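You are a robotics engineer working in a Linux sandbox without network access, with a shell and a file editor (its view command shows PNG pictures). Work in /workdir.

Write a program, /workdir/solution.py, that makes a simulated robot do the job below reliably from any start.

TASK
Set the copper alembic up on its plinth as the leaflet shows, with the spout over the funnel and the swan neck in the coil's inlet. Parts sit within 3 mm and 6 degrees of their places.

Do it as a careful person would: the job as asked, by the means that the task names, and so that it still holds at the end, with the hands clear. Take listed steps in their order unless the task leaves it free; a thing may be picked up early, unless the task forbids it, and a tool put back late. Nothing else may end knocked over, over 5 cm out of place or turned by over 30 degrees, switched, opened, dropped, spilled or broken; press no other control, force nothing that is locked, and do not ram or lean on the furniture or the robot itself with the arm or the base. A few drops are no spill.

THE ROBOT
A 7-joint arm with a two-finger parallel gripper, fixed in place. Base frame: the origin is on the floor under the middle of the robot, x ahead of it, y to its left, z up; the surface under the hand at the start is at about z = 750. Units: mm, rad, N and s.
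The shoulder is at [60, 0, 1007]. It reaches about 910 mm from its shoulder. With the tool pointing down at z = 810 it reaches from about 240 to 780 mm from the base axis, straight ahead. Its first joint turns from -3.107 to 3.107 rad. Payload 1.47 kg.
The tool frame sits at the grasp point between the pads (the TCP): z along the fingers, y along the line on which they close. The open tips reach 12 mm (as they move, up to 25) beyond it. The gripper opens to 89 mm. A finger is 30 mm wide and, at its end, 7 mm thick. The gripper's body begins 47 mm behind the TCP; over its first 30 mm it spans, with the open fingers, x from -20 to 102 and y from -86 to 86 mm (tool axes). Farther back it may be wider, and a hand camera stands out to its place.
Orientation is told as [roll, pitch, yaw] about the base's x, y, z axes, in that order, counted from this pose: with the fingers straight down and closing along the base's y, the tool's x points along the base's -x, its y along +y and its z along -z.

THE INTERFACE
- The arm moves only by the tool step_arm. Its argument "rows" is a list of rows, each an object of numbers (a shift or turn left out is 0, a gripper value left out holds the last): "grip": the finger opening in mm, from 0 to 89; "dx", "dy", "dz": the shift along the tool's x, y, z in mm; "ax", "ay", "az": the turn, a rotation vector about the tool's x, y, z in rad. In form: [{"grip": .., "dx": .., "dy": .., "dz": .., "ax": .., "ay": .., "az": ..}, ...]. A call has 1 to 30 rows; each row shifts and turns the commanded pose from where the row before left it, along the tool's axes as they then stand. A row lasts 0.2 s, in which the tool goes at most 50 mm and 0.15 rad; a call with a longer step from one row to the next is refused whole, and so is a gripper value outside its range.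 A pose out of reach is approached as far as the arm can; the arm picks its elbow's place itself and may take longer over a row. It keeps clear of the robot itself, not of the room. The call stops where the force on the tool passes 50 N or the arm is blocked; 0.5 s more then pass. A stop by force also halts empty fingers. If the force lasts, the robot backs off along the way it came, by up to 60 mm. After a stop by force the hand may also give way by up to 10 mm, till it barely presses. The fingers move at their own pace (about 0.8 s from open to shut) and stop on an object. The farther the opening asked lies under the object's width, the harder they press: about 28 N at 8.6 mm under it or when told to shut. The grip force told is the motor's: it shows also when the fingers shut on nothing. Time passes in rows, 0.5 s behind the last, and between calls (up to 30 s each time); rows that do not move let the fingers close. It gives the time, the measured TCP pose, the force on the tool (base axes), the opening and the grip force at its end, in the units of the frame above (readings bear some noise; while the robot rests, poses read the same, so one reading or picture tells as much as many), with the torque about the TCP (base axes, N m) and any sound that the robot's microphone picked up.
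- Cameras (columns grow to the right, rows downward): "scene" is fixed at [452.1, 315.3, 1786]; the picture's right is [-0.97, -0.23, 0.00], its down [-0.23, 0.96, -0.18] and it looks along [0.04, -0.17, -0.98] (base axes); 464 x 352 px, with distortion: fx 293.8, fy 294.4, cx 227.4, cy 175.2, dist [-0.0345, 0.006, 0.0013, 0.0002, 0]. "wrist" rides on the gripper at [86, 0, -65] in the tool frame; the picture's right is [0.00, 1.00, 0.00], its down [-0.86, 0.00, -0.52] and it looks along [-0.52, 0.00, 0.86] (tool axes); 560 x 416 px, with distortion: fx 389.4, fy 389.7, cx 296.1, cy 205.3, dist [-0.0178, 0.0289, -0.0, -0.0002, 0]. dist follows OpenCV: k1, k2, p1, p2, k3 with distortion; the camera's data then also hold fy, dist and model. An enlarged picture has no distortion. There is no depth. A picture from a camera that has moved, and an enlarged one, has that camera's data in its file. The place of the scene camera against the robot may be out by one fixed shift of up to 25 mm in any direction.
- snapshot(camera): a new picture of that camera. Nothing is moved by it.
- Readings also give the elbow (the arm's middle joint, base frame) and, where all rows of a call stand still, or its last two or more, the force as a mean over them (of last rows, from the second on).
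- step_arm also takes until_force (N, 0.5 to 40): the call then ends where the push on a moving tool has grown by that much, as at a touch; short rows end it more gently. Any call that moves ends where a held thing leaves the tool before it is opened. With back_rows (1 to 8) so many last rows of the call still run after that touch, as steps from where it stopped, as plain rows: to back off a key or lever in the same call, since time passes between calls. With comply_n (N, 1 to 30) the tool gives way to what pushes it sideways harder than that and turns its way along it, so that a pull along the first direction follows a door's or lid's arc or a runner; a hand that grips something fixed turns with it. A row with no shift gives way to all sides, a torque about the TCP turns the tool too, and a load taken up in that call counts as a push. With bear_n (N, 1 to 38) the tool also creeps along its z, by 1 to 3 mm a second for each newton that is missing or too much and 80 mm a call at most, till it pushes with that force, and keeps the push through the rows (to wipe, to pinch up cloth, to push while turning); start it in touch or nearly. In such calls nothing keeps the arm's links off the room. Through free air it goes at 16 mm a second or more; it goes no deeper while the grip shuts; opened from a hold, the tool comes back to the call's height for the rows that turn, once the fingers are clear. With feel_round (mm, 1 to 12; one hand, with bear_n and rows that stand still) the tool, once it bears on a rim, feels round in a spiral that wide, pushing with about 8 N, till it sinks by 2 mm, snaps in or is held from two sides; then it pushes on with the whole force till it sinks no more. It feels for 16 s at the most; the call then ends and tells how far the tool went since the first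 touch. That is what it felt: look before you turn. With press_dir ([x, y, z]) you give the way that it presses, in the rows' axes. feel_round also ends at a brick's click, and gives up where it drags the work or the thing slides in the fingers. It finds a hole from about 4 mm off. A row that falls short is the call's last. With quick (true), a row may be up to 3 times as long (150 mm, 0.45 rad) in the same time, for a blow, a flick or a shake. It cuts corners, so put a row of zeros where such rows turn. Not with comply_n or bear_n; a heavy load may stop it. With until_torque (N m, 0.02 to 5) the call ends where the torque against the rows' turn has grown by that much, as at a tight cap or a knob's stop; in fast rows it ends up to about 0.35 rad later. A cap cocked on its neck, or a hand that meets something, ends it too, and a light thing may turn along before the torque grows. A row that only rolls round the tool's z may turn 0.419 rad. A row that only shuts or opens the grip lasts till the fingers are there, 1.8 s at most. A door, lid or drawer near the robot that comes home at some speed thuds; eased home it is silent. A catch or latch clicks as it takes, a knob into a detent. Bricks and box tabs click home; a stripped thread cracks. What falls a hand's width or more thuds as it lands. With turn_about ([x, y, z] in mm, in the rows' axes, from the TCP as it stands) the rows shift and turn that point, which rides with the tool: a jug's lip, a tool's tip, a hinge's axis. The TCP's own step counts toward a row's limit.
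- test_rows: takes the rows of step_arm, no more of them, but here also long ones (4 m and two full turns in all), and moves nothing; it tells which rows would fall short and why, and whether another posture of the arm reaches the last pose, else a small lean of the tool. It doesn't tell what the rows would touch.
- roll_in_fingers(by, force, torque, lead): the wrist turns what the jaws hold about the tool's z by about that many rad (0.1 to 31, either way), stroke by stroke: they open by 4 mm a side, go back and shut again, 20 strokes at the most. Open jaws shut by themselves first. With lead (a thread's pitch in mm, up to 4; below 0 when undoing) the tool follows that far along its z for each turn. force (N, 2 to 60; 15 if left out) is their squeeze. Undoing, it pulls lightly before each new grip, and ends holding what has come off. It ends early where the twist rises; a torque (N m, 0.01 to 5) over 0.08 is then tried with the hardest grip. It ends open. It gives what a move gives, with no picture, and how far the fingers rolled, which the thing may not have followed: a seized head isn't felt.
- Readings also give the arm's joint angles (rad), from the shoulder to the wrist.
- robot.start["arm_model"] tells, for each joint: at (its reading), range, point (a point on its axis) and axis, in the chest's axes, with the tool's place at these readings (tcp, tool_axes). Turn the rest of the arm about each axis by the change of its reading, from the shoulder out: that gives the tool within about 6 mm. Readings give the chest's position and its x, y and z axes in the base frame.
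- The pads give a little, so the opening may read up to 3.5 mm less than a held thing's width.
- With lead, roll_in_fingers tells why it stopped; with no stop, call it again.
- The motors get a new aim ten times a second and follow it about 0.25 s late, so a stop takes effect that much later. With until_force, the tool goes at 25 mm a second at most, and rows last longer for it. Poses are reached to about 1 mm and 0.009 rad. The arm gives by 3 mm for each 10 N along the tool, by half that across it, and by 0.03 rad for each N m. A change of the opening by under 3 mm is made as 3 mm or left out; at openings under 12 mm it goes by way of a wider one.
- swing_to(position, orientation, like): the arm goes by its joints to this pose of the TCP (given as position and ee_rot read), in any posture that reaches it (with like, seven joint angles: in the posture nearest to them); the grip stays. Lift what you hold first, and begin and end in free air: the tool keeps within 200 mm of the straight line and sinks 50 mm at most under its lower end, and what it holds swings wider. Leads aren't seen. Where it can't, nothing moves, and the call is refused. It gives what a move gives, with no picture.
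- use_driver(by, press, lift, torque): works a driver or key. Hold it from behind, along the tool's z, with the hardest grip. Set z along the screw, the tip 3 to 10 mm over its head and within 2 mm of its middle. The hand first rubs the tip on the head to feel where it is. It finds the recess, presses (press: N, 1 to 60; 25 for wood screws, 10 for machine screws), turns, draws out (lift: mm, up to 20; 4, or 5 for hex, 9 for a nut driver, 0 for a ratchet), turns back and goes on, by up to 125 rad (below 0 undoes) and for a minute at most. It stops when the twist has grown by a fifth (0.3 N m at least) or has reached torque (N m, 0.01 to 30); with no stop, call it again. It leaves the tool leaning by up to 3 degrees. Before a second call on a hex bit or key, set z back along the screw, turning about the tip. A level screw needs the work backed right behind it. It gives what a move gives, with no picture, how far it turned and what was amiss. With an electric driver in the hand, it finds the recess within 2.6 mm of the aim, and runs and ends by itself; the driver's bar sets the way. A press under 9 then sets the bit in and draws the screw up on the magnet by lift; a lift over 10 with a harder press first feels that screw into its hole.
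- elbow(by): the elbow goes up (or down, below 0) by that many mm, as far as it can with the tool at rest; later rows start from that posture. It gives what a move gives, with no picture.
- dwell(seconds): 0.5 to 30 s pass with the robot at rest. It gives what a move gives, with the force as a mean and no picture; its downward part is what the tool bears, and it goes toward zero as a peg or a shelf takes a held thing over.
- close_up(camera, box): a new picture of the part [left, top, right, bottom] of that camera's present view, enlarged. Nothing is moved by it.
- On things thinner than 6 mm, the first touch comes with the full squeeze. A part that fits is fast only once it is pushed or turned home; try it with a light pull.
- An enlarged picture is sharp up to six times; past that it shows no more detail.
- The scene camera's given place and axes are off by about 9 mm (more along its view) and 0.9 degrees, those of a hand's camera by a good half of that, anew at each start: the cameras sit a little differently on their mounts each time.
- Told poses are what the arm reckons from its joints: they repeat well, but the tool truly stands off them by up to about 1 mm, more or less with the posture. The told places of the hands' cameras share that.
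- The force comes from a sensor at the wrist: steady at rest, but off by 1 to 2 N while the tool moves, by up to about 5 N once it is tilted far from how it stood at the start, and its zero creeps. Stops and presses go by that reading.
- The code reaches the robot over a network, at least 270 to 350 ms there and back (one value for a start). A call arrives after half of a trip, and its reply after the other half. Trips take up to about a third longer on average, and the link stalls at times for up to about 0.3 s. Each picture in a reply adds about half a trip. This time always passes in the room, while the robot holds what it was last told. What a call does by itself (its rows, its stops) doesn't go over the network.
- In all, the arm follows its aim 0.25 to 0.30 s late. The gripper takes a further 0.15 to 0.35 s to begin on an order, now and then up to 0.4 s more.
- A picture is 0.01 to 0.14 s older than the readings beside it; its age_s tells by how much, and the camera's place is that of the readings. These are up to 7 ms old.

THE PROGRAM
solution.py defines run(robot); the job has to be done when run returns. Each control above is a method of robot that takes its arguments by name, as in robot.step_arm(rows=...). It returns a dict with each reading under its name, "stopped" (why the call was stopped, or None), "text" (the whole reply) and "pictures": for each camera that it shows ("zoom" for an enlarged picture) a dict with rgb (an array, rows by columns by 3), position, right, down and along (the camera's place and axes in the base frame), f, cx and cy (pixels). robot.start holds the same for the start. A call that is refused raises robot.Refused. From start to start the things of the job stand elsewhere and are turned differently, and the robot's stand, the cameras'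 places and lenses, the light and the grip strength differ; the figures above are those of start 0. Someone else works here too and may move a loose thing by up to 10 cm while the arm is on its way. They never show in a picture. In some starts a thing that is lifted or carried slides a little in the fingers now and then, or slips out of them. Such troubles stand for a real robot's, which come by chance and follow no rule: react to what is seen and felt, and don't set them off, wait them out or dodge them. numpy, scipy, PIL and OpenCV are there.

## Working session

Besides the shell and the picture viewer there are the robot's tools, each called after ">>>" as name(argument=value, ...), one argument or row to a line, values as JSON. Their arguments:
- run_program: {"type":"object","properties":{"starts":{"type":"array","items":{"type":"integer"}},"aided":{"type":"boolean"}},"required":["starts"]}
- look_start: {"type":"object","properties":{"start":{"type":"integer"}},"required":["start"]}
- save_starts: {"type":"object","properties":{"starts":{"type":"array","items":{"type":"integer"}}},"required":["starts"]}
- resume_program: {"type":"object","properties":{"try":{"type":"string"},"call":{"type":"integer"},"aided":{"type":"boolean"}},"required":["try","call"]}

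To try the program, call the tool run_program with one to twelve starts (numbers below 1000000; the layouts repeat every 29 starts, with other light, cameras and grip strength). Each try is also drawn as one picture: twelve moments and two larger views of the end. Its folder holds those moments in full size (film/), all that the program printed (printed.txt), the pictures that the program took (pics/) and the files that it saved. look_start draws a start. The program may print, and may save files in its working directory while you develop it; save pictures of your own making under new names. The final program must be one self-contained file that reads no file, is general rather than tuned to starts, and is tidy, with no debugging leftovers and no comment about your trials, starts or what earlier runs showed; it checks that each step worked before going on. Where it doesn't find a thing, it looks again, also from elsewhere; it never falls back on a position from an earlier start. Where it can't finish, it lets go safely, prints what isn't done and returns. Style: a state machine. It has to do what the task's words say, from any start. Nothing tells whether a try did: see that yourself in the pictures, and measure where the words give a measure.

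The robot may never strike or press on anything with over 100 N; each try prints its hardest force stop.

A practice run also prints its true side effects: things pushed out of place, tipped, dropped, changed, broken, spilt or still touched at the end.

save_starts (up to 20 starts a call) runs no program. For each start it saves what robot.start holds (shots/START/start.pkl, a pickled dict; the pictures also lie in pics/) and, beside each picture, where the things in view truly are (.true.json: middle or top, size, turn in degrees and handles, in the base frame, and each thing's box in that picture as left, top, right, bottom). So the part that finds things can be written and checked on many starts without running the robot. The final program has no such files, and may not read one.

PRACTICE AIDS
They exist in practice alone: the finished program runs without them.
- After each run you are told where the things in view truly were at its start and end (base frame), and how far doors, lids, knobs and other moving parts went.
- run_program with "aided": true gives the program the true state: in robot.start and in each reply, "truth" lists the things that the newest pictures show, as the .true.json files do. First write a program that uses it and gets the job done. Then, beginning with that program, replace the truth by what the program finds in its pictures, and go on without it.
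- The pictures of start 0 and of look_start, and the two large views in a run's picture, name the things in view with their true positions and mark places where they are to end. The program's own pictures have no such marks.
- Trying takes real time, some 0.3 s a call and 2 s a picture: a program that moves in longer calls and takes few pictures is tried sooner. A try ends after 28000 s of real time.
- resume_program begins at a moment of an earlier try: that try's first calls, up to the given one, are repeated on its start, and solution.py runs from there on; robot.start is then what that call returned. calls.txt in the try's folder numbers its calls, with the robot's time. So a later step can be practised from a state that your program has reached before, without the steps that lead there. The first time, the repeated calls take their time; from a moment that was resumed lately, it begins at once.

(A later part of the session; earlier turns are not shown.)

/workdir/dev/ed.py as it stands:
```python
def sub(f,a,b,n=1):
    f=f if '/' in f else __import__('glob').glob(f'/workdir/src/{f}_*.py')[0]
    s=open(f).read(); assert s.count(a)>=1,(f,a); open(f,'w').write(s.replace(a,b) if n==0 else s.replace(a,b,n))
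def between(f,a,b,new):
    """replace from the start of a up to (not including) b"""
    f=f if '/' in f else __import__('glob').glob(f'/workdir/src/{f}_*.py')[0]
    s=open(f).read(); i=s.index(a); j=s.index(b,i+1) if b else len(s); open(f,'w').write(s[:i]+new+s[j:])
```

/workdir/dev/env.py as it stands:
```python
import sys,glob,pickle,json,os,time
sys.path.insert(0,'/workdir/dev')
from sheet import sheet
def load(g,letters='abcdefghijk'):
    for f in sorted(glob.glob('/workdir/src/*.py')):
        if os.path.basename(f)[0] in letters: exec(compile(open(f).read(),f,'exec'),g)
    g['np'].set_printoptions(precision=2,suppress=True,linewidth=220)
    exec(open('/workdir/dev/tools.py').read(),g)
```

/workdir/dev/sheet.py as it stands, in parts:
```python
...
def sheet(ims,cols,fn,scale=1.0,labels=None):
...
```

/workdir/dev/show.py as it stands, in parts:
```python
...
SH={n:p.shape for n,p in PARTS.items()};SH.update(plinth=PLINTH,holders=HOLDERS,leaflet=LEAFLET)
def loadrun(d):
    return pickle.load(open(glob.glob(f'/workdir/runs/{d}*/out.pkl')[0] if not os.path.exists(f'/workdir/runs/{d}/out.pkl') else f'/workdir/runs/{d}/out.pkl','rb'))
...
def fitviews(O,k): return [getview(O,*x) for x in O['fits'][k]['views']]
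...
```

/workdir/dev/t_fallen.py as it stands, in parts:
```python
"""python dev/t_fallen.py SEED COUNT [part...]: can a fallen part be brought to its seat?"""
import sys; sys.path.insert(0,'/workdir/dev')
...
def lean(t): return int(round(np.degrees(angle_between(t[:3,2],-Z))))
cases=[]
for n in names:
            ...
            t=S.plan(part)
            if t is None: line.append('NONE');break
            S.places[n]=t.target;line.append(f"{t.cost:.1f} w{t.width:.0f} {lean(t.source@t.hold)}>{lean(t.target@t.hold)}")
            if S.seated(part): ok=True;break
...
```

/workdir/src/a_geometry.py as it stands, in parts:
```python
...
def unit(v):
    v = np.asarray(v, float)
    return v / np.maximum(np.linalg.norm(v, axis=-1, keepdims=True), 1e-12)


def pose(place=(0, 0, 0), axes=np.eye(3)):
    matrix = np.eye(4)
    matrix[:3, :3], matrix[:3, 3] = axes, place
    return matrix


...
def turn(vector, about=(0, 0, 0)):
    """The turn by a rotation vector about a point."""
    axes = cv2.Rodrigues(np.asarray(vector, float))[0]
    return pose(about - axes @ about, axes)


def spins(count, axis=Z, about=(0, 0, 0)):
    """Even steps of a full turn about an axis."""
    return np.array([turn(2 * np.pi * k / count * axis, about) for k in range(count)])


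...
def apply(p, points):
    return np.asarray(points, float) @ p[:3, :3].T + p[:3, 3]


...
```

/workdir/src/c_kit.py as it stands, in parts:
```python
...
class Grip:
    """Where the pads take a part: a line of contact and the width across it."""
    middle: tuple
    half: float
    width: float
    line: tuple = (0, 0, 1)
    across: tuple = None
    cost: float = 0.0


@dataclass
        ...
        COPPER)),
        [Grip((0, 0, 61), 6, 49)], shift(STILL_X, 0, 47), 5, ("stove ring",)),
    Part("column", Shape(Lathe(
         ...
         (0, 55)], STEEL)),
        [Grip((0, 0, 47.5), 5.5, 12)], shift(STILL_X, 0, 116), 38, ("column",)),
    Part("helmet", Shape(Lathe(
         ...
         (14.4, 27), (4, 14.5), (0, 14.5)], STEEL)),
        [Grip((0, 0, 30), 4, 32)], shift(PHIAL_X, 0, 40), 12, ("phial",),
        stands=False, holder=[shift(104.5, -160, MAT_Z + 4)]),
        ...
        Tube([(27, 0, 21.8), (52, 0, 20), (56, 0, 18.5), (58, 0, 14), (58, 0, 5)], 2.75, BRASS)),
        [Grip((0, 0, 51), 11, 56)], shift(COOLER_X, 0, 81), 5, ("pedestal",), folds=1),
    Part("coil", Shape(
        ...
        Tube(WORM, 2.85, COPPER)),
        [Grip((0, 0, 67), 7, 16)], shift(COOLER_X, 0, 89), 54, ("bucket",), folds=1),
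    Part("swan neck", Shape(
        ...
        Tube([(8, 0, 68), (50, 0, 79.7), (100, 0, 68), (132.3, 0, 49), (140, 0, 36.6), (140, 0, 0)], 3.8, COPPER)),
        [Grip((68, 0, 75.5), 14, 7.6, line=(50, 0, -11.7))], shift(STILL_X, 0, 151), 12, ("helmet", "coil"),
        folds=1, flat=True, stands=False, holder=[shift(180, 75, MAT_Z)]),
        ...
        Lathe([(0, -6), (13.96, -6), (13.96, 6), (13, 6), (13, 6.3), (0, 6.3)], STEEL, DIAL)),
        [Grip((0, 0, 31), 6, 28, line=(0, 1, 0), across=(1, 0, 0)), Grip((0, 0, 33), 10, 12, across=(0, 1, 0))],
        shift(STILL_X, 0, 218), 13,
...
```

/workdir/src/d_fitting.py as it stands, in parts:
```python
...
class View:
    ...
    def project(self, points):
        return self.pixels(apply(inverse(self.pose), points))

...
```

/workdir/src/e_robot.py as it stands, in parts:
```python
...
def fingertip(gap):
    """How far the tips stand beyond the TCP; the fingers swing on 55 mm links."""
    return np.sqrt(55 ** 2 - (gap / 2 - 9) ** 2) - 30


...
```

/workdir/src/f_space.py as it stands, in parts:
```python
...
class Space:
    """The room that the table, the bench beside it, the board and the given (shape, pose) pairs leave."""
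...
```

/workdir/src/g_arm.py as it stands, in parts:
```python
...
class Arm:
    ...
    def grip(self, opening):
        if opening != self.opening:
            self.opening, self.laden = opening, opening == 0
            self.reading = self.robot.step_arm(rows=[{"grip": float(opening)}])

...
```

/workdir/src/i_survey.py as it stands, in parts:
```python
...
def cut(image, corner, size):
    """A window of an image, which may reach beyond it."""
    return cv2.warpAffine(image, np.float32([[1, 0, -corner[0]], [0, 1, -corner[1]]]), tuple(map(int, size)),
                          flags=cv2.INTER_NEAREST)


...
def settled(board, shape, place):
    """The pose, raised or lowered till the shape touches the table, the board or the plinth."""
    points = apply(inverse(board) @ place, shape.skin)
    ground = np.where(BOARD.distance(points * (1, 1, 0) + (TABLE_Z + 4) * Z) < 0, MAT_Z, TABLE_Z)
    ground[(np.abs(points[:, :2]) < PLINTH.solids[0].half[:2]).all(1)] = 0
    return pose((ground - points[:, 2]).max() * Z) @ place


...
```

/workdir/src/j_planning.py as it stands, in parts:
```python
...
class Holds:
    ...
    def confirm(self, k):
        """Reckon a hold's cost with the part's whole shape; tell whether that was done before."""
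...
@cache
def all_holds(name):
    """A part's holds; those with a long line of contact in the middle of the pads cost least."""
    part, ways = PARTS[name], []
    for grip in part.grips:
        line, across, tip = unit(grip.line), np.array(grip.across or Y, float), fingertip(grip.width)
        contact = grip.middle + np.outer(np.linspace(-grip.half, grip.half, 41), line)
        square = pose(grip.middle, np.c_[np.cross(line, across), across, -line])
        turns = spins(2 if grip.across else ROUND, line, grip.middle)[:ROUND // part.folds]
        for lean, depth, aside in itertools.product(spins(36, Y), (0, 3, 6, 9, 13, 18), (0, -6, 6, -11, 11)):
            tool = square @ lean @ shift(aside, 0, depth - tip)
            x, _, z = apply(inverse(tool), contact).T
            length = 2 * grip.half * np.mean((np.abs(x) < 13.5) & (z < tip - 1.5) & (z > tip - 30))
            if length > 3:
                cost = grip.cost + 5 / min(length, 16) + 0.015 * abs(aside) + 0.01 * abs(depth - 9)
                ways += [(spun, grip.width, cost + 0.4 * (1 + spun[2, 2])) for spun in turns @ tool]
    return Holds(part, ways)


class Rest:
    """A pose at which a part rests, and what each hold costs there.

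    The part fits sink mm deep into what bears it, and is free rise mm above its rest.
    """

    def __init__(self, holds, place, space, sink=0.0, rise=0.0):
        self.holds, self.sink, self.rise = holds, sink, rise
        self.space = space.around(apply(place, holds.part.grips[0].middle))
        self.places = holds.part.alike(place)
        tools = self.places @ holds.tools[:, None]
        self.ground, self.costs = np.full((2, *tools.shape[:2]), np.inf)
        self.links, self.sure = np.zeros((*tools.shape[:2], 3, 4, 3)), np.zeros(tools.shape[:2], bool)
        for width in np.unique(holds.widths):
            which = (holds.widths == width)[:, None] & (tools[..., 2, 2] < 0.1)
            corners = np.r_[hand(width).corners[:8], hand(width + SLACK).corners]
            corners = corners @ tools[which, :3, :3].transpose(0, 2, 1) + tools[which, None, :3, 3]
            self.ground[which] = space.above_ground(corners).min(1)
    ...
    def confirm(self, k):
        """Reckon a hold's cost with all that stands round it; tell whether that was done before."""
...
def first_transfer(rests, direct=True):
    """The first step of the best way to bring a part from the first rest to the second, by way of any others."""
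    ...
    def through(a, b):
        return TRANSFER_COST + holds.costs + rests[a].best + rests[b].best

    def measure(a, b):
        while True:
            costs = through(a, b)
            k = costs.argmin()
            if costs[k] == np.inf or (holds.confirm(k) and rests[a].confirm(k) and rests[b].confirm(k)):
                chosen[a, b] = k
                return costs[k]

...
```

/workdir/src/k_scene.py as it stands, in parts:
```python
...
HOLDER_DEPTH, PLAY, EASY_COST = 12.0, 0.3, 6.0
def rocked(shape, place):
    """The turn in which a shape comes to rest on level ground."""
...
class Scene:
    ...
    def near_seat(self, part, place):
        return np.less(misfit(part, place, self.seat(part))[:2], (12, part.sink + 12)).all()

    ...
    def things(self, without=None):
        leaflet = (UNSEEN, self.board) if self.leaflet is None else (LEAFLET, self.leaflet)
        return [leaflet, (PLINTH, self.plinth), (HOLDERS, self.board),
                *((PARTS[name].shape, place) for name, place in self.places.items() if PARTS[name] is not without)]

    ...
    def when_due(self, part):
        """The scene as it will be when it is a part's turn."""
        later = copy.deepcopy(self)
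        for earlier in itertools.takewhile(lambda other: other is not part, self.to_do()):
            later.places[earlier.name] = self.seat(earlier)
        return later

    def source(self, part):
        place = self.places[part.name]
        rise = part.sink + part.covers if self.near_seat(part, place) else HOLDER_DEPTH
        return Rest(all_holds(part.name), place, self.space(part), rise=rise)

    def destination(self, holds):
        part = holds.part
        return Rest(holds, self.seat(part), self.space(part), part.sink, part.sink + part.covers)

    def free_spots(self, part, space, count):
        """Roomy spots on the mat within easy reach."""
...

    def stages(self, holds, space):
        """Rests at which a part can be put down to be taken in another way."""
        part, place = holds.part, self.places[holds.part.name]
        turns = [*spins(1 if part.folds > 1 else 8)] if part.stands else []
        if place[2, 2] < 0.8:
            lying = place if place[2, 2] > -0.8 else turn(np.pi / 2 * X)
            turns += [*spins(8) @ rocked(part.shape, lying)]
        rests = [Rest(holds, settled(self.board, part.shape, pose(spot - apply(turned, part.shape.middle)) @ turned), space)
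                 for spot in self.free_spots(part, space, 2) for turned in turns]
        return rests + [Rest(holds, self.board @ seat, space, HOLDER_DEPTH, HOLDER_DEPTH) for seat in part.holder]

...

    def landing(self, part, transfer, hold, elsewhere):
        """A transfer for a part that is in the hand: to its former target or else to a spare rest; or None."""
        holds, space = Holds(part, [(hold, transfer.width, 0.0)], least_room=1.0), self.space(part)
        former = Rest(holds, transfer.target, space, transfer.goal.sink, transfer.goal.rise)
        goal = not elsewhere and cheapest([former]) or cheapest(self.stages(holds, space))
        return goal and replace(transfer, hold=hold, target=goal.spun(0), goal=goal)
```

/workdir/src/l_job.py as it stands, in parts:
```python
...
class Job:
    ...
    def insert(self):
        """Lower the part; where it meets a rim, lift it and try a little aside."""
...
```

```bash
cd /workdir; for s in 203 211 212; do echo "=== $s"; grep "DROP\|seen\|found\|plan cost\|SOUND\|MOVED\|REVIEW" runs/020_start$s/log.txt | cut -c1-200 | tail -n +2 | tail -32; done; grep -c ok /tmp/fallen1.txt; grep FAIL /tmp/fallen1.txt
```

```text
=== 203
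 244.9 #115    seen truth[485. 382. 785.] y-77.0 t180 err[-0.86 -0.44  0.48] myyaw-77 mytilt0
 292.3 #140    plan cost 3.5 w49 lean 0>0 src[588.27 299.76 759.62] tilt 0 dst[653.13 190.05 820.97] tcp[-0.   -0.   74.77]
 292.3 #140    seen truth[589. 300. 792.] y-2.0 t0 err[-0.79 -0.21  1.12] myyaw-90 mytilt0
 310.6 #149    DROP boiler in carry row 7/9 at board [-100.   -4.   80.] gap 54.7
 324.7 #157 REVIEW boiler
 339.8 #165    plan cost 3.5 w49 lean 14>0 src[645.89 202.02 825.92] tilt 14 dst[653.13 190.05 820.97] tcp[-0.    0.   74.77]
 339.8 #165    seen truth[651. 196. 858.] y-15.0 t14 err[-0.94 -0.8   0.46] myyaw-91 mytilt14
 390.8 #194    plan cost 3.7 w49 lean 12>30 src[562.14 478.36 757.18] tilt 18 dst[652.17 189.81 879.47] tcp[ 6.89 -0.   48.93]
 390.8 #194    seen truth[563. 486. 779.] y-66.0 t18 err[-0.87 -0.07  0.9 ] myyaw-90 mytilt18
 405.6 #203    SOUND  [[1.0, 0.0, 0.0], [0.0, 1.0, 0.0], [0.0, 0.0, 1.0]] | heard: thud
 411.7 #203    DROP column in carry row 16/31 at board [-225.  -25.  175.] gap 55.6
 429.9 #215    found [70, 71, 72, 73] [('column', 0.7, array([665.64, 341.56, 784.11]), 'truth[666. 342. 784.] y-85.0 t91 err[-0.84 -0.67  0.11] myyaw111 mytilt90')]
 440.5 #219    plan cost 4.6 w49 lean 15>90 src[642.83 333.06 784.65] tilt 91 dst[652.17 189.81 879.47] tcp[-4.34 16.2  37.  ]
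 440.5 #219    seen truth[666. 342. 784.] y-85.0 t91 err[-0.81 -0.35  0.34] myyaw111 mytilt91
 495.2 #246    plan cost 4.4 w12 lean 0>0 src[498.27 184.83 760.36] tilt 0 dst[651.64 190.82 889.78] tcp[-0.   -0.   69.42]
 495.2 #246    seen truth[499. 185. 786.] y81.0 t0 err[-0.7  -0.17  1.86] myyaw-90 mytilt0
 511.5 #253    DROP sieve in lift row 4/5 at board [ -85. -150.   23.] gap 18.3
 521.4 #259    MOVED sieve [499. 185. 786.] y81.0 t0 -> [504. 186. 786.] y70.0 t0 (last seen 503) tcp[405.6 114.3 989.6]
 530.0 #265    found [85, 86, 87, 88] [('sieve', 0.81, array([502.73, 185.26, 776.32]), 'truth[504. 186. 786.] y70.0 t0 err[-1.27 -0.77  1.8 ] myyaw-90 mytilt0')]
 539.9 #269    plan cost 4.4 w12 lean 0>0 src[502.86 185.26 760.62] tilt 0 dst[651.64 190.82 889.78] tcp[-0.   -0.   69.42]
 539.9 #269    seen truth[504. 186. 786.] y70.0 t0 err[-1.1  -0.75  2.12] myyaw-90 mytilt0
 597.2 #297    plan cost 4.1 w57 lean 20>20 src[749.16 318.8  759.64] tilt 0 dst[652.3  189.9  920.79] tcp[-0.   -5.28 36.5 ]
 597.2 #297    seen truth[750. 319. 789.] y158.0 t0 err[-0.87 -0.12  0.64] myyaw-90 mytilt0
 615.1 #306    DROP helmet in carry row 6/13 at board [-111.   21.  216.] gap 64.8
 639.5 #322    found [103, 104, 105, 106] []
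 662.5 #338    found [107, 108, 109, 110, 111, 112, 113, 114] [('helmet', 0.66, '?'), ('pedestal', 0.82, ''), ('phial', 0.5, ''), ('funnel', 0.68, ''), ('bucket', 0.67, ''), ('coil', 0.58, ''), ('swan
 662.5 #338 REVIEW helmet
 699.5 #346    found [117, 118] [('helmet', 0.71, array([877.77, 429.87, 776.14]), 'truth[879. 426. 773.] y-177.0 t121 err[-0.93 -0.85  0.18] myyaw4 mytilt122')]
 720.3 #352    found [119, 120] [('helmet', 0.6, array([878.65, 432.52, 780.26]), 'truth[879. 426. 773.] y-177.0 t121 err[-0.34  6.57 12.84] myyaw-90 mytilt0')]
 741.1 #358    found [121, 122] [('helmet', 0.61, array([878.17, 432.79, 780.52]), 'truth[879. 426. 773.] y-177.0 t121 err[-1.09  7.07 13.09] myyaw-90 mytilt4')]
 762.2 #364    found [123, 124] [('helmet', 0.6, array([878.56, 432.51, 780.03]), 'truth[879. 426. 773.] y-177.0 t121 err[-0.66  6.63 12.6 ] myyaw-90 mytilt2')]
 762.2 #364    seen truth[879. 426. 773.] y-177.0 t121 err[-0.85 -0.84  0.07] myyaw4 mytilt123
=== 211
 156.1 #72    found [24, 25, 26, 27] [('burner', 0.78, array([846.43, 175.29, 765.54]), 'truth[847. 176. 770.] y51.0 t0 err[-0.61 -0.59  1.44] myyaw-90 mytilt1')]
 166.2 #77    plan cost 5.1 w40 lean 30>30 src[846.42 175.62 751.04] tilt 0 dst[602.87  89.98 773.4 ] tcp[-0.24 -0.89 37.09]
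 166.2 #77    seen truth[847. 176. 770.] y51.0 t0 err[-0.54 -0.39  1.54] myyaw-90 mytilt0
 212.2 #102    plan cost 3.5 w58 lean 10>10 src[484.18 271.94 759.48] tilt 0 dst[602.41  89.59 773.2 ] tcp[-1.84  1.06 58.05]
 212.2 #102    seen truth[485. 272. 785.] y77.0 t0 err[-0.76 -0.03  0.33] myyaw-103 mytilt0
 226.6 #109    DROP stove ring in lift row 3/5 at board [-272. -119.   18.] gap 65.3
 243.5 #121    found [39, 40, 41, 42] [('stove ring', 0.65, array([484.73, 272.27, 784.4 ]), 'truth[485. 272. 785.] y77.0 t0 err[-0.27  0.31  0.31] myyaw-85 mytilt0')]
 254.3 #125    plan cost 3.5 w58 lean 10>10 src[484.77 272.4  759.79] tilt 0 dst[602.41  89.59 773.2 ] tcp[-1.84  1.06 58.05]
 254.3 #125    seen truth[485. 272. 785.] y77.0 t0 err[-0.15  0.42  0.64] myyaw-103 mytilt0
 300.3 #152    plan cost 3.6 w49 lean 10>10 src[700.27 291.88 759.67] tilt 0 dst[602.62  89.96 820.12] tcp[ 1.46 -2.52 77.52]
 300.3 #152    seen truth[701. 292. 792.] y179.0 t0 err[-0.78 -0.07  1.17] myyaw-90 mytilt0
 313.8 #159    DROP boiler in lift row 3/5 at board [-292.   97.   19.] gap 56.0
 332.9 #171    found [54, 55, 56, 57] [('boiler', 0.81, array([699.97, 292.19, 791.02]), 'truth[700. 293. 792.] y178.0 t0 err[-0.04 -0.78  0.09] myyaw-90 mytilt0')]
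 344.7 #175    plan cost 3.6 w49 lean 10>10 src[699.78 292.17 759.73] tilt 0 dst[602.62  89.96 820.12] tcp[ 1.46 -2.52 77.52]
 344.7 #175    seen truth[700. 293. 792.] y178.0 t0 err[-0.26 -0.72  1.23] myyaw-90 mytilt0
 389.5 #202    plan cost 3.4 w49 lean 0>0 src[612.42 301.1  760.11] tilt 0 dst[603.23  90.37 879.5 ] tcp[-0.   -0.   50.77]
 389.5 #202    seen truth[613. 301. 783.] y-23.0 t0 err[-0.57  0.12  1.06] myyaw-90 mytilt0
 403.0 #209    DROP column in lift row 2/5 at board [-301.    9.   11.] gap 55.7
 420.4 #221    found [69, 70, 71, 72] [('column', 0.7, array([611.69, 301.32, 783.89]), 'truth[612. 302. 783.] y-20.0 t0 err[-0.3  -0.64  0.35] myyaw-90 mytilt0')]
 430.9 #225    plan cost 3.4 w49 lean 0>0 src[611.5  301.49 760.07] tilt 0 dst[603.23  90.37 879.5 ] tcp[-0.   -0.   50.77]
 430.9 #225    seen truth[612. 302. 783.] y-20.0 t0 err[-0.48 -0.5   1.02] myyaw-90 mytilt0
 473.5 #250    plan cost 4.7 w12 lean 27>40 src[370.01 -67.93 755.62] tilt 14 dst[602.46  89.94 889.02] tcp[ 1.47  5.47 71.36]
 473.5 #250    seen truth[364. -68. 781.] y-57.0 t14 err[-0.5   0.07  1.33] myyaw-90 mytilt14
 488.8 #259    SOUND  [[1.0, 0.0, 0.0], [0.0, 1.0, 0.0], [0.0, 0.0, 1.0]] | heard: thud
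 491.7 #259    DROP sieve in carry row 5/12 at board [  5. -51. 187.] gap 18.9
 514.7 #275    found [87, 88, 89, 90] [('sieve', 0.47, array([445.2 ,   0.55, 776.39]), 'truth[455.   1. 772.] y-89.0 t106 err[ 1.45 -1.03  2.17] myyaw87 mytilt101')]
 514.7 #275 REVIEW sieve
 531.7 #283    found [93, 94] [('sieve', 0.55, array([443.68,   1.02, 775.95]), 'truth[455.   1. 772.] y-89.0 t106 err[-0.26 -0.12  0.86] myyaw89 mytilt106')]
 548.9 #289    found [95, 96] [('sieve', 0.55, array([443.82,   1.3 , 775.9 ]), 'truth[455.   1. 772.] y-89.0 t106 err[-0.12  0.12  0.8 ] myyaw89 mytilt106')]
 565.7 #295    found [97, 98] [('sieve', 0.55, array([443.71,   1.03, 775.94]), 'truth[455.   1. 772.] y-89.0 t106 err[-0.24 -0.1   0.84] myyaw89 mytilt106')]
 583.1 #301    found [99, 100] [('sieve', 0.54, array([443.48,   0.97, 775.6 ]), 'truth[455.   1. 772.] y-89.0 t106 err[-0.49 -0.18  0.41] myyaw89 mytilt106')]
 583.1 #301    seen truth[455.   1. 772.] y-89.0 t106 err[-0.46 -0.23  0.38] myyaw89 mytilt106
=== 212
  85.5 #35    plan cost 4.5 w40 lean 10>10 src[501.38 106.54 758.71] tilt 0 dst[602.9   89.94 772.58] tcp[ 1.86 -6.96 35.98]
  85.5 #35    seen truth[502. 107. 779.] y-121.0 t0 err[-0.65 -0.37  0.21] myyaw-90 mytilt0
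 103.8 #44    DROP burner in carry row 4/5 at board [-90.  -0.  30.] gap 45.6
 129.8 #61    found [21, 22, 23, 24] []
 150.4 #77    found [25, 26, 27, 28, 29, 30, 31, 32] [('stove ring', 0.59, ''), ('boiler', 0.75, ''), ('column', 0.71, ''), ('sieve', 0.74, ''), ('helmet', 0.71, ''), ('pedestal', 0.81, ''), ('phial',
 200.9 #91    found [25, 26, 27, 28, 29, 30, 31, 32, 33, 34, 35, 36, 37, 38, 39] [('stove ring', 0.53, '?'), ('boiler', 0.76, ''), ('column', 0.72, ''), ('sieve', 0.77, ''), ('helmet', 0.7, ''), ('ped
 252.9 #107    found [40, 41, 42, 43, 44, 45, 46, 47] [('stove ring', 0.59, ''), ('boiler', 0.76, ''), ('column', 0.7, ''), ('sieve', 0.78, ''), ('helmet', 0.71, ''), ('pedestal', 0.8, ''), ('phial', 
 304.4 #121    found [40, 41, 42, 43, 44, 45, 46, 47, 48, 49, 50, 51, 52, 53, 54] [('stove ring', 0.54, ''), ('boiler', 0.78, ''), ('column', 0.71, ''), ('sieve', 0.77, ''), ('helmet', 0.7, ''), ('ped
 355.9 #137    found [55, 56, 57, 58, 59, 60, 61, 62] [('stove ring', 0.57, ''), ('boiler', 0.75, ''), ('column', 0.7, ''), ('sieve', 0.78, ''), ('helmet', 0.72, ''), ('pedestal', 0.8, ''), ('phial', 
 408.1 #151    found [55, 56, 57, 58, 59, 60, 61, 62, 63, 64, 65, 66, 67, 68, 69] [('stove ring', 0.51, '?'), ('boiler', 0.76, ''), ('column', 0.72, ''), ('sieve', 0.78, ''), ('helmet', 0.72, ''), ('p
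 458.9 #167    found [70, 71, 72, 73, 74, 75, 76, 77] [('stove ring', 0.58, ''), ('boiler', 0.75, ''), ('column', 0.71, ''), ('sieve', 0.79, ''), ('helmet', 0.72, ''), ('pedestal', 0.8, ''), ('phial',
 511.2 #181    found [70, 71, 72, 73, 74, 75, 76, 77, 78, 79, 80, 81, 82, 83, 84] [('stove ring', 0.53, ''), ('boiler', 0.76, ''), ('column', 0.72, ''), ('sieve', 0.79, ''), ('helmet', 0.71, ''), ('pe
 561.4 #197    found [85, 86, 87, 88, 89, 90, 91, 92] [('stove ring', 0.6, ''), ('boiler', 0.76, ''), ('column', 0.7, ''), ('sieve', 0.78, ''), ('helmet', 0.71, ''), ('pedestal', 0.81, ''), ('phial', 
 612.0 #211    found [85, 86, 87, 88, 89, 90, 91, 92, 93, 94, 95, 96, 97, 98, 99] [('stove ring', 0.53, ''), ('boiler', 0.76, ''), ('column', 0.71, ''), ('sieve', 0.78, ''), ('helmet', 0.7, ''), ('ped
201
FAIL burn L10 x603 [-287.  -82.] z-14 tilt90 3s NONE
FAIL stov L18 x604 [-262.  -48.] z-14 tilt180 3s NONE
FAIL stov L12 x603 [-337.  -83.] z-14 tilt180 4s NONE
FAIL boil L15 x704 [-332.   84.] z-14 tilt118 3s NONE
FAIL boil L6 x605 [-172.   89.] z-14 tilt119 3s NONE
FAIL boil L1 x554 [-205.    3.] z-14 tilt180 3s NONE
FAIL boil L10 x603 [-385.   32.] z-14 tilt180 3s NONE
FAIL siev L17 x603 [ -15. -139.] z-14 tilt180 3s NONE
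FAIL siev L2 x752 [-56. -94.] z-14 tilt106 3s NONE
FAIL siev L15 x704 [ -47. -122.] z-14 tilt106 3s NONE
FAIL siev L23 x462 [-186.  -56.] z-14 tilt106 3s NONE
FAIL siev L4 x703 [-111. -206.] z-14 tilt106 3s NONE
FAIL siev L14 x604 [ -94. -143.] z-14 tilt106 3s NONE
FAIL siev L14 x604 [-102. -150.] z-14 tilt106 3s NONE
FAIL siev L26 x603 [ 208. -228.] z-23 tilt180 5s NONE
FAIL siev L1 x554 [-46. -16.] z-0 tilt106 7s NONE
FAIL siev L11 x553 [  19. -169.] z-14 tilt106 5s NONE
FAIL siev L23 x462 [-233.  -97.] z-14 tilt106 7s NONE
FAIL funn L20 x554 [ 173. -162.] z-14 tilt180 3s NONE
FAIL funn L2 x752 [287.  82.] z-14 tilt64 3s NONE
FAIL funn L11 x553 [ 299. -116.] z-14 tilt180 3s NONE
FAIL funn L3 x604 [ 4. 23.] z-0 tilt180 3s NONE
FAIL funn L22 x654 [  94. -121.] z-14 tilt180 3s NONE
FAIL funn L12 x603 [334. -59.] z-14 tilt180 3s NONE
FAIL buck L11 x553 [194. -13.] z-14 tilt180 8s NONE
FAIL buck L26 x603 [246. -87.] z-14 tilt180 8s NONE
FAIL coil L1 x554 [ 157. -156.] z-14 tilt180 9s NONE
FAIL coil L27 x391 [ 64. -91.] z-14 tilt180 9s NONE
FAIL coil L26 x603 [ 127. -123.] z-14 tilt180 8s NONE
FAIL coil L26 x603 [ 274. -138.] z-14 tilt180 9s NONE
FAIL coil L16 x653 [191. -71.] z-14 tilt180 8s NONE
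FAIL swan L2 x752 [121.  32.] z-14 tilt92 3s NONE
FAIL swan L10 x603 [166. 215.] z-23 tilt91 3s NONE
FAIL swan L27 x391 [-21. 106.] z-14 tilt91 3s NONE
FAIL swan L28 x654 [160. 113.] z-14 tilt90 3s NONE
FAIL swan L27 x391 [ 34. 143.] z-15 tilt93 3s NONE
FAIL swan L4 x703 [153. 117.] z-15 tilt96 3s NONE
FAIL swan L6 x605 [103. -27.] z-0 tilt95 3s NONE
FAIL swan L19 x603 [-3. 59.] z-0 tilt94 4s NONE
FAIL swan L24 x703 [177.  84.] z-14 tilt90 3s NONE
FAIL swan L10 x603 [107.  75.] z-14 tilt92 3s NONE
FAIL swan L13 x553 [54. 91.] z-14 tilt97 3s NONE
FAIL swan L27 x391 [181.  75.] z-14 tilt91 3s NONE
FAIL swan L23 x462 [ 66. 143.] z-14 tilt95 4s NONE
FAIL swan L6 x605 [-58.  -7.] z-0 tilt96 3s NONE
FAIL swan L1 x554 [233.  26.] z-14 tilt93 4s NONE
FAIL swan L21 x653 [172.  66.] z-14 tilt90 3s NONE
FAIL swan L17 x603 [28. 34.] z-0 tilt95 3s NONE
FAIL swan L18 x604 [143. 155.] z-14 tilt93 4s NONE
FAIL ther L28 x654 [-6. -7.] z0 tilt90 2s NONE
FAIL ther L8 x604 [-34.  32.] z0 tilt90 1s NONE
FAIL ther L20 x554 [  55. -119.] z-14 tilt90 1s NONE
FAIL ther L7 x703 [ 31. -75.] z-14 tilt90 1s NONE
FAIL ther L23 x462 [-52.  91.] z-14 tilt90 2s NONE
FAIL ther L24 x703 [266.  90.] z-14 tilt90 2s NONE
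FAIL ther L26 x603 [-28.  42.] z-0 tilt90 2s NONE
FAIL ther L23 x462 [169.  -0.] z-14 tilt90 1s NONE
FAIL ther L13 x553 [ 3. 30.] z0 tilt90 1s NONE
FAIL ther L3 x604 [66. 44.] z-0 tilt90 1s NONE
```

```bash
cd /workdir && grep -n "stove ring" runs/020_start203/log.txt | cut -c1-200 | head -40; tail -1 runs/020_start203/log.txt; cat dev/zoom.py
```

```text
5:  50.4 #31    found [7, 8, 9, 10, 11, 12, 13, 14] [('burner', 0.68, ''), ('stove ring', 0.63, ''), ('boiler', 0.75, ''), ('column', 0.73, ''), ('sieve', 0.78, ''), ('helmet', 0.71, ''), ('pedestal',
9:  88.3 #35    fit2 check_others    stove ring  v[16] sup 0.75 n  901 d[-0.2   0.33  0.04] r[-0.15  0.1   0.02]
32: 133.7 #58    fit8 check_others    stove ring  v[23] sup 0.75 n  873 d[-0.39  0.58  0.1 ] r[-0.16  0.13  0.02]
62: 167.5 #76 INSPECT stove ring
63: 180.6 #82    fit25 <genexpr>       stove ring  v[30, 31] sup 0.72 n 2144 d[ 0.07 -0.18  1.13] r[ 0.12  0.4  -0.18]
64: 180.6 #82    fit26 <genexpr>       stove ring  v[30, 31] sup 0.63 n 2123 d[ 0.05 -0.2   1.08] r[ 0.12  0.41 -2.12]
65: 180.6 #82    fit27 <genexpr>       stove ring  v[30, 31] sup 0.64 n 2163 d[ 0.1  -0.13  1.1 ] r[0.18 0.34 2.06]
70: 180.6 #82 GRASP stove ring
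71: 186.7 #85    fit30 grasp           stove ring  v[32] sup 0.70 n 1106 d[ 0.04  0.07 -0.17] r[ 0.07  0.02 -0.02]
75: 195.7 #90    fit31 look_at_load    stove ring  v[33] sup 0.68 n 1123 d[-0.36  0.39 -0.03] r[-0.19 -0.03 -0.  ]
76: 195.7 #90 CARRY stove ring
77: 199.6 #91    DROP stove ring in carry row 8/16 at board [-201.  -72.   87.] gap 65.2
80: 201.8 #92 RECOVER stove ring
81: 201.8 #92    PRINT The stove ring is not where it was.
84: 205.7 #94 SEARCH stove ring
86: 213.4 #99    fit32 <genexpr>       stove ring  v[34, 35] sup 0.31 n 1639 d[ 2.24  0.6  -8.72] r[ 1.08 -6.44 15.03]
87: 213.4 #99    fit33 <genexpr>       stove ring  v[34, 35] sup 0.36 n 1848 d[ 3.03 -1.32 -6.72] r[ 4.09 -1.23 -5.07]
88: 213.4 #99    fit34 <genexpr>       stove ring  v[34, 35] sup 0.34 n 1903 d[-2.76 -1.84 -5.47] r[ 4.84 -0.48 -6.82]
89: 213.4 #99    fit35 <genexpr>       stove ring  v[34, 35] sup 0.34 n 1994 d[-1.96  1.52 -5.91] r[-5.68 -2.43  3.25]
90: 213.4 #99    fit36 <genexpr>       stove ring  v[34, 35] sup 0.33 n 1841 d[-3.89  1.39 -7.85] r[-2.81 -2.95  0.23]
91: 213.4 #99    fit37 <genexpr>       stove ring  v[34, 35] sup 0.34 n 1827 d[ 1.4   2.89 -9.6 ] r[-7.43 -0.2  -3.44]
92: 213.4 #99    fit38 <genexpr>       stove ring  v[34, 35] sup 0.32 n 1976 d[ 1.36 -0.92 -4.61] r[ 4.42  2.94 -2.78]
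93: 213.4 #99    fit39 <genexpr>       stove ring  v[34, 35] sup 0.33 n 1951 d[ 2.28  1.91 -8.18] r[-1.49  8.48 -3.66]
94: 213.4 #99    fit40 <genexpr>       stove ring  v[34, 35] sup 0.29 n 2164 d[-1.93 -0.28 -7.04] r[-4.29 -3.52 -6.41]
95: 213.4 #99    fit41 <genexpr>       stove ring  v[34, 35] sup 0.26 n 2187 d[-0.93 -0.97 -8.32] r[ 5.81 -3.24  6.65]
96: 213.4 #99    fit42 <genexpr>       stove ring  v[34, 35] sup 0.34 n 1861 d[-2.89 -3.05 -9.53] r[ 1.28 -2.39 15.36]
97: 213.4 #99    fit43 <genexpr>       stove ring  v[34, 35] sup 0.30 n 2001 d[ 1.97  1.3  -9.82] r[  4.27   0.7  -14.53]
98: 213.4 #99    fit44 <genexpr>       stove ring  v[34, 35] sup 0.25 n 2215 d[-0.35  2.2  -7.66] r[-2.15  2.68 -5.02]
99: 226.3 #107    found [36, 37, 38, 39] [('stove ring', 0.64, array([484.21, 381.75, 784.5 ]), 'truth[485. 382. 785.] y-77.0 t180 err[-0.79 -0.22  0.42] myyaw-95 mytilt0')]
100: 226.3 #107 REVIEW stove ring
102: 234.6 #111 INSPECT stove ring
103: 244.9 #115    fit46 <genexpr>       stove ring  v[42, 43] sup 0.62 n 2158 d[-0.06 -0.25  0.05] r[-0.06  0.18  0.11]
104: 244.9 #115    fit47 <genexpr>       stove ring  v[42, 43] sup 0.69 n 2149 d[-0.06 -0.22  0.07] r[-0.02  0.18 -1.96]
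105: 244.9 #115    fit48 <genexpr>       stove ring  v[42, 43] sup 0.61 n 2158 d[-0.01 -0.19  0.06] r[-0.01  0.14 -3.66]
110: 244.9 #115 GRASP stove ring
111: 251.1 #118    fit51 grasp           stove ring  v[44] sup 0.68 n 1111 d[-0.16  0.17 -0.27] r[-0.02 -0.01 -0.05]
115: 260.8 #123    fit52 look_at_load    stove ring  v[45] sup 0.66 n 1122 d[-0.11  0.16 -0.27] r[-0.06  0.05  0.08]
116: 260.8 #123    LOADERR stove ring e(tool)[-0.72  0.32 -0.01] tilt mine 0.1 true 180
117: 260.8 #123 CARRY stove ring
118: 265.5 #124 INSERT stove ring
 762.2 #364 FINAL burn 0.5 stov 1.4/0 t180 boil 1.1 colu 0.0 siev 1.1 helm 371.6 t121 pede 217.9 phia 284.7 funn 306.1 buck 225.4/30 coil 298.7/117 t13 swan 326.1/0 ther 363.7/-116 t90
"""python dev/zoom.py RUN cols half zoom items... : crops round the fitted thing (or round 'about' for groups), thin overlay"""
import sys
A=sys.argv[1:]; sys.argv=['x']
exec(open('/workdir/dev/show.py').read().split("if __name__")[0])
def zoomed(v,things,centre,half,z,others=()):
    c=np.round(v.project(centre)).astype(int)-half
    im=cv2.resize(cut(v.rgb,c,(2*half,2*half)),None,fx=z,fy=z,interpolation=cv2.INTER_CUBIC)
    for n,pl in things:
        rows=visible_edges(v,SH[n],pl,1.5,[(SH[s],p) for s,p in others if s in SH and s!=n])
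        for u,w in zip((v.project(apply(pl,rows[:,:3]))-c+.5)*z-.5,rows[:,6]):
            cv2.circle(im,(int(round(u[0]*8)),int(round(u[1]*8))),9,(0,255,0) if w>.6 else (0,160,255),-1,cv2.LINE_AA,3)
    return im
if __name__=='__main__':
    O=loadrun(A[0]);ims=[]
    for it in A[4:]:
        k,_,j=it[1:].partition(':');F=O['fits'][int(k)];v=fitviews(O,int(k))[int(j or -1)]
        g=isinstance(F['name'],list)
        th=list(zip(F['name'],F['place'])) if g else [(F['name'],F['place'])]
        ims.append(zoomed(v,th,F['about'] if g else apply(F['place'],SH[F['name']].middle),int(A[2]),int(A[3]),F['others']))
    sheet(ims,int(A[1]),'view/a.png',1,A[4:])
```

```bash
cd /workdir && cat > dev/x9.py <<'E'
import sys; sys.path.insert(0,'/workdir/dev')
from show import *
O=loadrun('020_start203');ims=[]
for k in (25,47,31,52):
    F=O['fits'][k]
    for v in fitviews(O,k):
        c=np.round(v.project(apply(F['place'],SH[F['name']].middle))).astype(int)-100
        im=cv2.resize(cut(v.rgb,c,(200,200)),None,fx=2.6,fy=2.6,interpolation=cv2.INTER_CUBIC)
        ims.append((255*np.clip(im/140,0,1)**.7).astype(np.uint8))
sheet(ims,3,'view/a.png',1.0,'up up inv inv up inv'.split())
E
python dev/x9.py; grep -c ok /tmp/fallen1.txt; grep "look_at_load\|fitted" runs/01[5-9]*/log.txt | awk -F'd\\[' '{split($2,a,"]"); n=split(a[1],b," "); m=0; for(i=1;i<=n;i++){v=b[i]<0?-b[i]:b[i]; if(v>m)m=v}; if(m>2.5) print}' | cut -c1-170 | head -20
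```

```text
201
```

View /workdir/view/a.png

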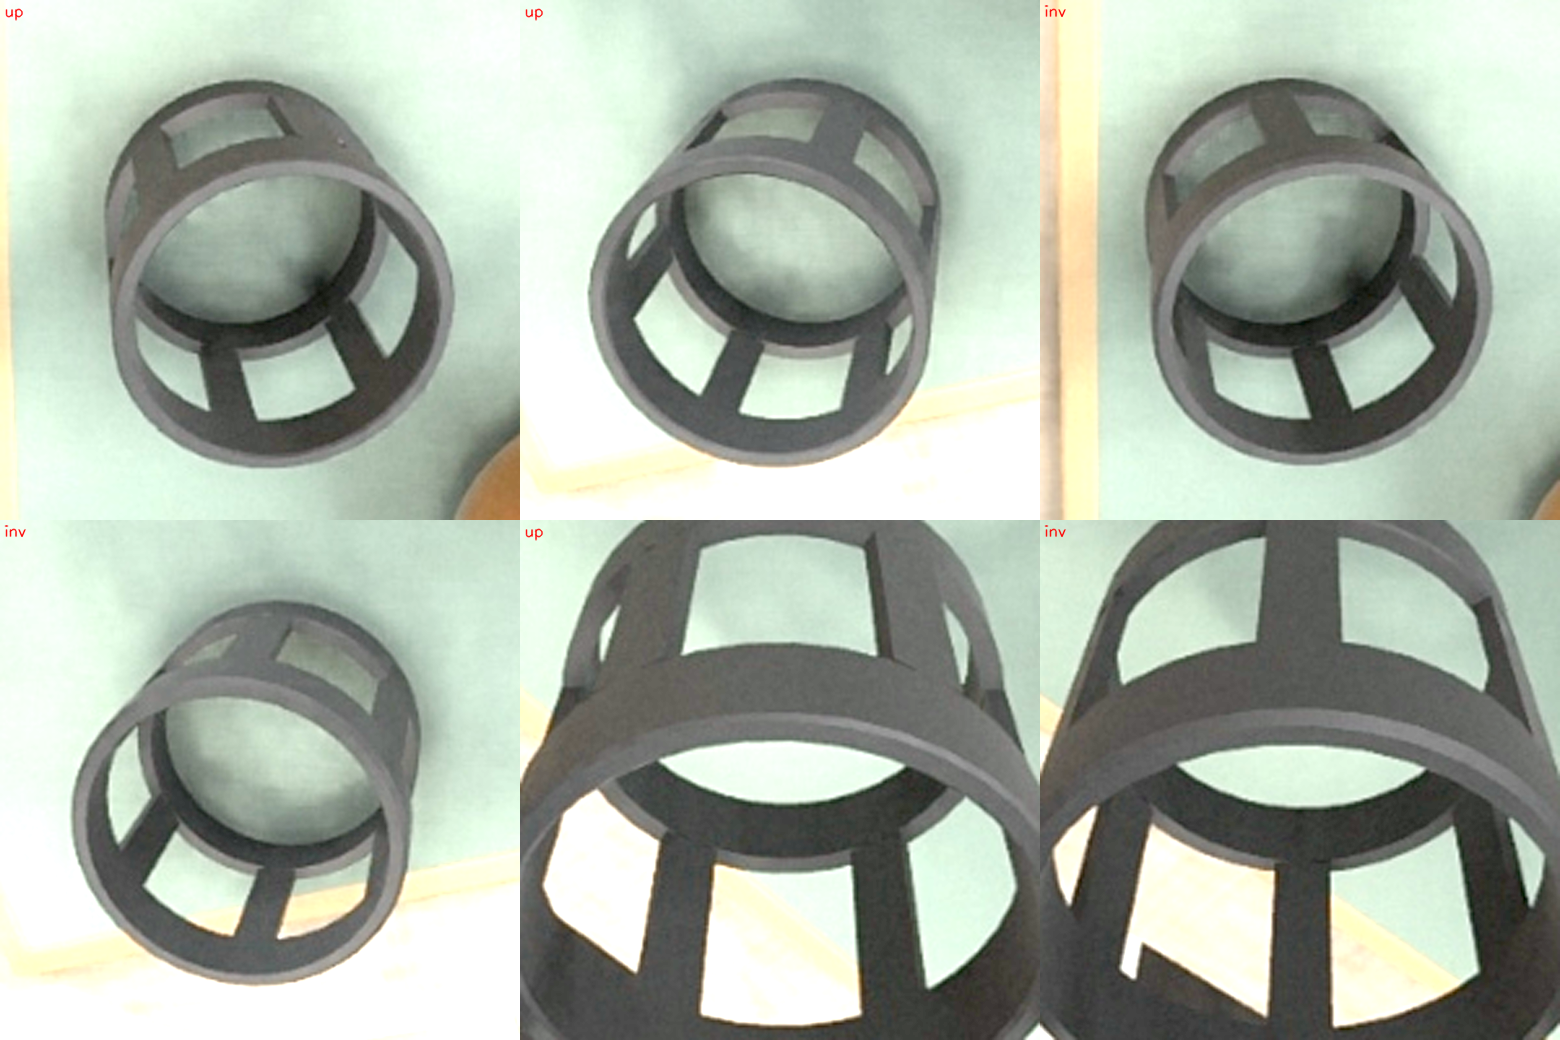

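```bash
cd /workdir && cat > /tmp/e3.py <<'E'
import sys; sys.path.insert(0,'/workdir/dev')
from ed import *
sub('c','[Grip((0, 0, 61), 6, 49)]','[Grip((0, 0, 61), 6, 49), Grip((0, 0, 2.6), 2.3, 51, spare=True)]')
sub('c','[Grip((0, 0, 47.5), 5.5, 12)]','[Grip((0, 0, 47.5), 5.5, 12), Grip((0, 0, 27), 12, 5.9, spare=True)]')
sub('c','[Grip((0, 0, 30), 4, 32)]','[Grip((0, 0, 30), 4, 32), Grip((0, 0, 7), 5, 9, spare=True)]')
sub('c','[Grip((0, 0, 51), 11, 56)]','[Grip((0, 0, 51), 11, 56), Grip((0, 0, 17), 11, 56, spare=True)]')
sub('c','[Grip((0, 0, 67), 7, 16)]','[Grip((0, 0, 67), 7, 16), Grip((0, 0, 22), 20, 48.6, spare=True)]')
sub('c','[Grip((68, 0, 75.5), 14, 7.6, line=(50, 0, -11.7))], shift','''[Grip((68, 0, 75.5), 14, 7.6, line=(50, 0, -11.7)), Grip((31, 0, 74.4), 14, 7.6, line=(42, 0, 11.7), spare=True),
         Grip((0, 0, 59.5), 3.5, 18, across=(1, 0, 0), spare=True)], shift''')
sub('c','Grip((0, 0, 33), 10, 12, across=(0, 1, 0))]','''Grip((0, 0, 33), 10, 12, across=(0, 1, 0)),
         Grip((0, 0, 31), 6, 28, line=(0, 1, 0), spare=True)]''')
sub('c','''    """Where the pads take a part: a line of contact and the width across it."""''','''    """Where the pads take a part: a line of contact and the width across it. Spare grips serve when others fail."""''')
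sub('c','''    cost: float = 0.0
''','''    cost: float = 0.0
    spare: bool = False
''')
sub('j','''def all_holds(name):''','''def all_holds(name, spare):''')
sub('j','''    for grip in part.grips:
        line, across, tip = unit(grip.line), np.array(grip.across or Y, float), fingertip(grip.width)
''','''    for grip in (grip for grip in part.grips if spare or not grip.spare):
        line, tip = unit(grip.line), fingertip(grip.width)
        across = np.array(grip.across or (X if line[1] else Y), float)
''')
sub('j','''(0, 3, 6, 9, 13, 18)''','''(0, 3.5, 6, 9, 13, 18)''')
sub('j','''    The part fits sink mm deep into what bears it, and is free rise mm above its rest.
    """

    def __init__(self, holds, place, space, sink=0.0, rise=0.0):
        self.holds, self.sink, self.rise = holds, sink, rise
''','''    The part fits sink mm deep into what bears it, and is free rise mm above its rest.
    From an unsteady rest it sinks into a final one when it is let go.
    """

    def __init__(self, holds, place, space, sink=0.0, rise=0.0, final=None):
        self.holds, self.sink, self.rise, self.final = holds, sink, rise, final or self
''')
sub('j','rests[a].best + rests[b].best','rests[a].final.best + rests[b].best')
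sub('j','rests[a].confirm(k) and rests[b]','rests[a].final.confirm(k) and rests[b]')
between('k','''    def source(self, part):''','''    def destination''','''    def source(self, holds):
        part, place = holds.part, self.places[holds.part.name]
        rise = part.sink + part.covers if self.near_seat(part, place) else HOLDER_DEPTH
        return Rest(holds, place, self.space(part), rise=rise)

''')
between('k','''    def stages(self''','''    def landing''','''    def laid(self, holds, space, spot, turned, final=None):
        shape = holds.part.shape
        place = settled(self.board, shape, pose(spot - apply(turned, shape.middle)) @ turned)
        return Rest(holds, place, space, final=final)

    def stages(self, holds, space):
        """Rests at which a part can be put down to be taken in another way."""
        part, place = holds.part, self.places[holds.part.name]
        turns = [*spins(1 if part.folds > 1 else 8)] if part.stands else []
        if place[2, 2] < 0.8:
            lying = place if place[2, 2] > -0.8 else turn(np.pi / 2 * X)
            turns += [*spins(8) @ rocked(part.shape, lying)]
        rests = [self.laid(holds, space, spot, turned) for spot in self.free_spots(part, space, 2) for turned in turns]
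        return rests + [Rest(holds, self.board @ seat, space, HOLDER_DEPTH, HOLDER_DEPTH) for seat in part.holder]

    def overturns(self, holds, space):
        """Rests on a flat part's upper edge, from which it sinks onto its other side."""
        part, side = holds.part, np.sign(self.places[holds.part.name][2, 1])
        lying, leaning = rocked(part.shape, turn(-side * np.pi / 2 * X)), turn(-side * 2.7 * X)
        return [self.laid(holds, space, spot, spun @ leaning, self.laid(holds, space, spot, spun @ lying))
                for spot in self.free_spots(part, space, 1) for spun in spins(8) if part.flat]

    def plan(self, part):
        """The next transfer that brings a part towards its seat, or None."""
        holds, space = all_holds(part.name, False), self.space(part)
        ends = [self.source(holds), self.destination(holds)]
        transfer = first_transfer(ends)
        if transfer is None or transfer.cost > EASY_COST:
            transfer = first_transfer(ends + self.stages(holds, space))
        if transfer is None:
            holds = all_holds(part.name, True)
            transfer = first_transfer([self.source(holds), self.destination(holds), *self.stages(holds, space),
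                                       *self.overturns(holds, space)])
        return transfer

    def plan_ahead(self, part):
        """A transfer that puts a part aside now, to where it can be reached when it is due, or None."""
        holds, later = all_holds(part.name, False), self.when_due(part)
        space = Space(self.board, self.things(part) + later.things(part))
        return first_transfer([self.source(holds), later.destination(holds), *self.stages(holds, space)], direct=False)

''')
sub('dev/t_fallen.py','S.places[n]=t.target;line','S.places[n]=t.target if t.goal.final is t.goal else t.goal.final.places[0];line')
sub('dev/t_fallen.py',"line.append('NONE')","line.append('NONE'+diag(S,part))")
sub('dev/t_fallen.py',"cases=[]","""def diag(S,part):
    h=all_holds(part.name,True);r=S.source(h)
    while True:
        c=h.costs+r.best;k=c.argmin()
        if c[k]==np.inf: return ' no hold'
        if h.confirm(k) and r.confirm(k): return f" hold w{h.widths[k]:.0f}"
cases=[]""")
E
python /tmp/e3.py; (OMP_NUM_THREADS=1 nohup python dev/t_fallen.py 2 12 ther siev funn > /tmp/fallen2.txt 2>&1 &) ; OMP_NUM_THREADS=1 timeout 550 python dev/t_fallen.py 3 14 swan; cat /tmp/fallen2.txt
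```

```text
FAIL swan L23 x462 [-62.  -6.] z0 tilt92 22s NONE no hold
FAIL swan L18 x604 [102. 122.] z-14 tilt91 17s NONE hold w8
FAIL swan L4 x703 [-160.  -35.] z-14 tilt90 16s NONE hold w8
FAIL siev L24 x703 [ 165. -154.] z-14 tilt106 11s NONE no hold
ok   siev L25 x653 [-171.  -40.] z-14 tilt106 29s 16.3 w6 10>10|10.0 w6 67>40|4.3 w12 0>0bash:  6355 Killed                     OMP_NUM_THREADS=1 timeout 550 python dev/t_fallen.py 3 14 swan
```

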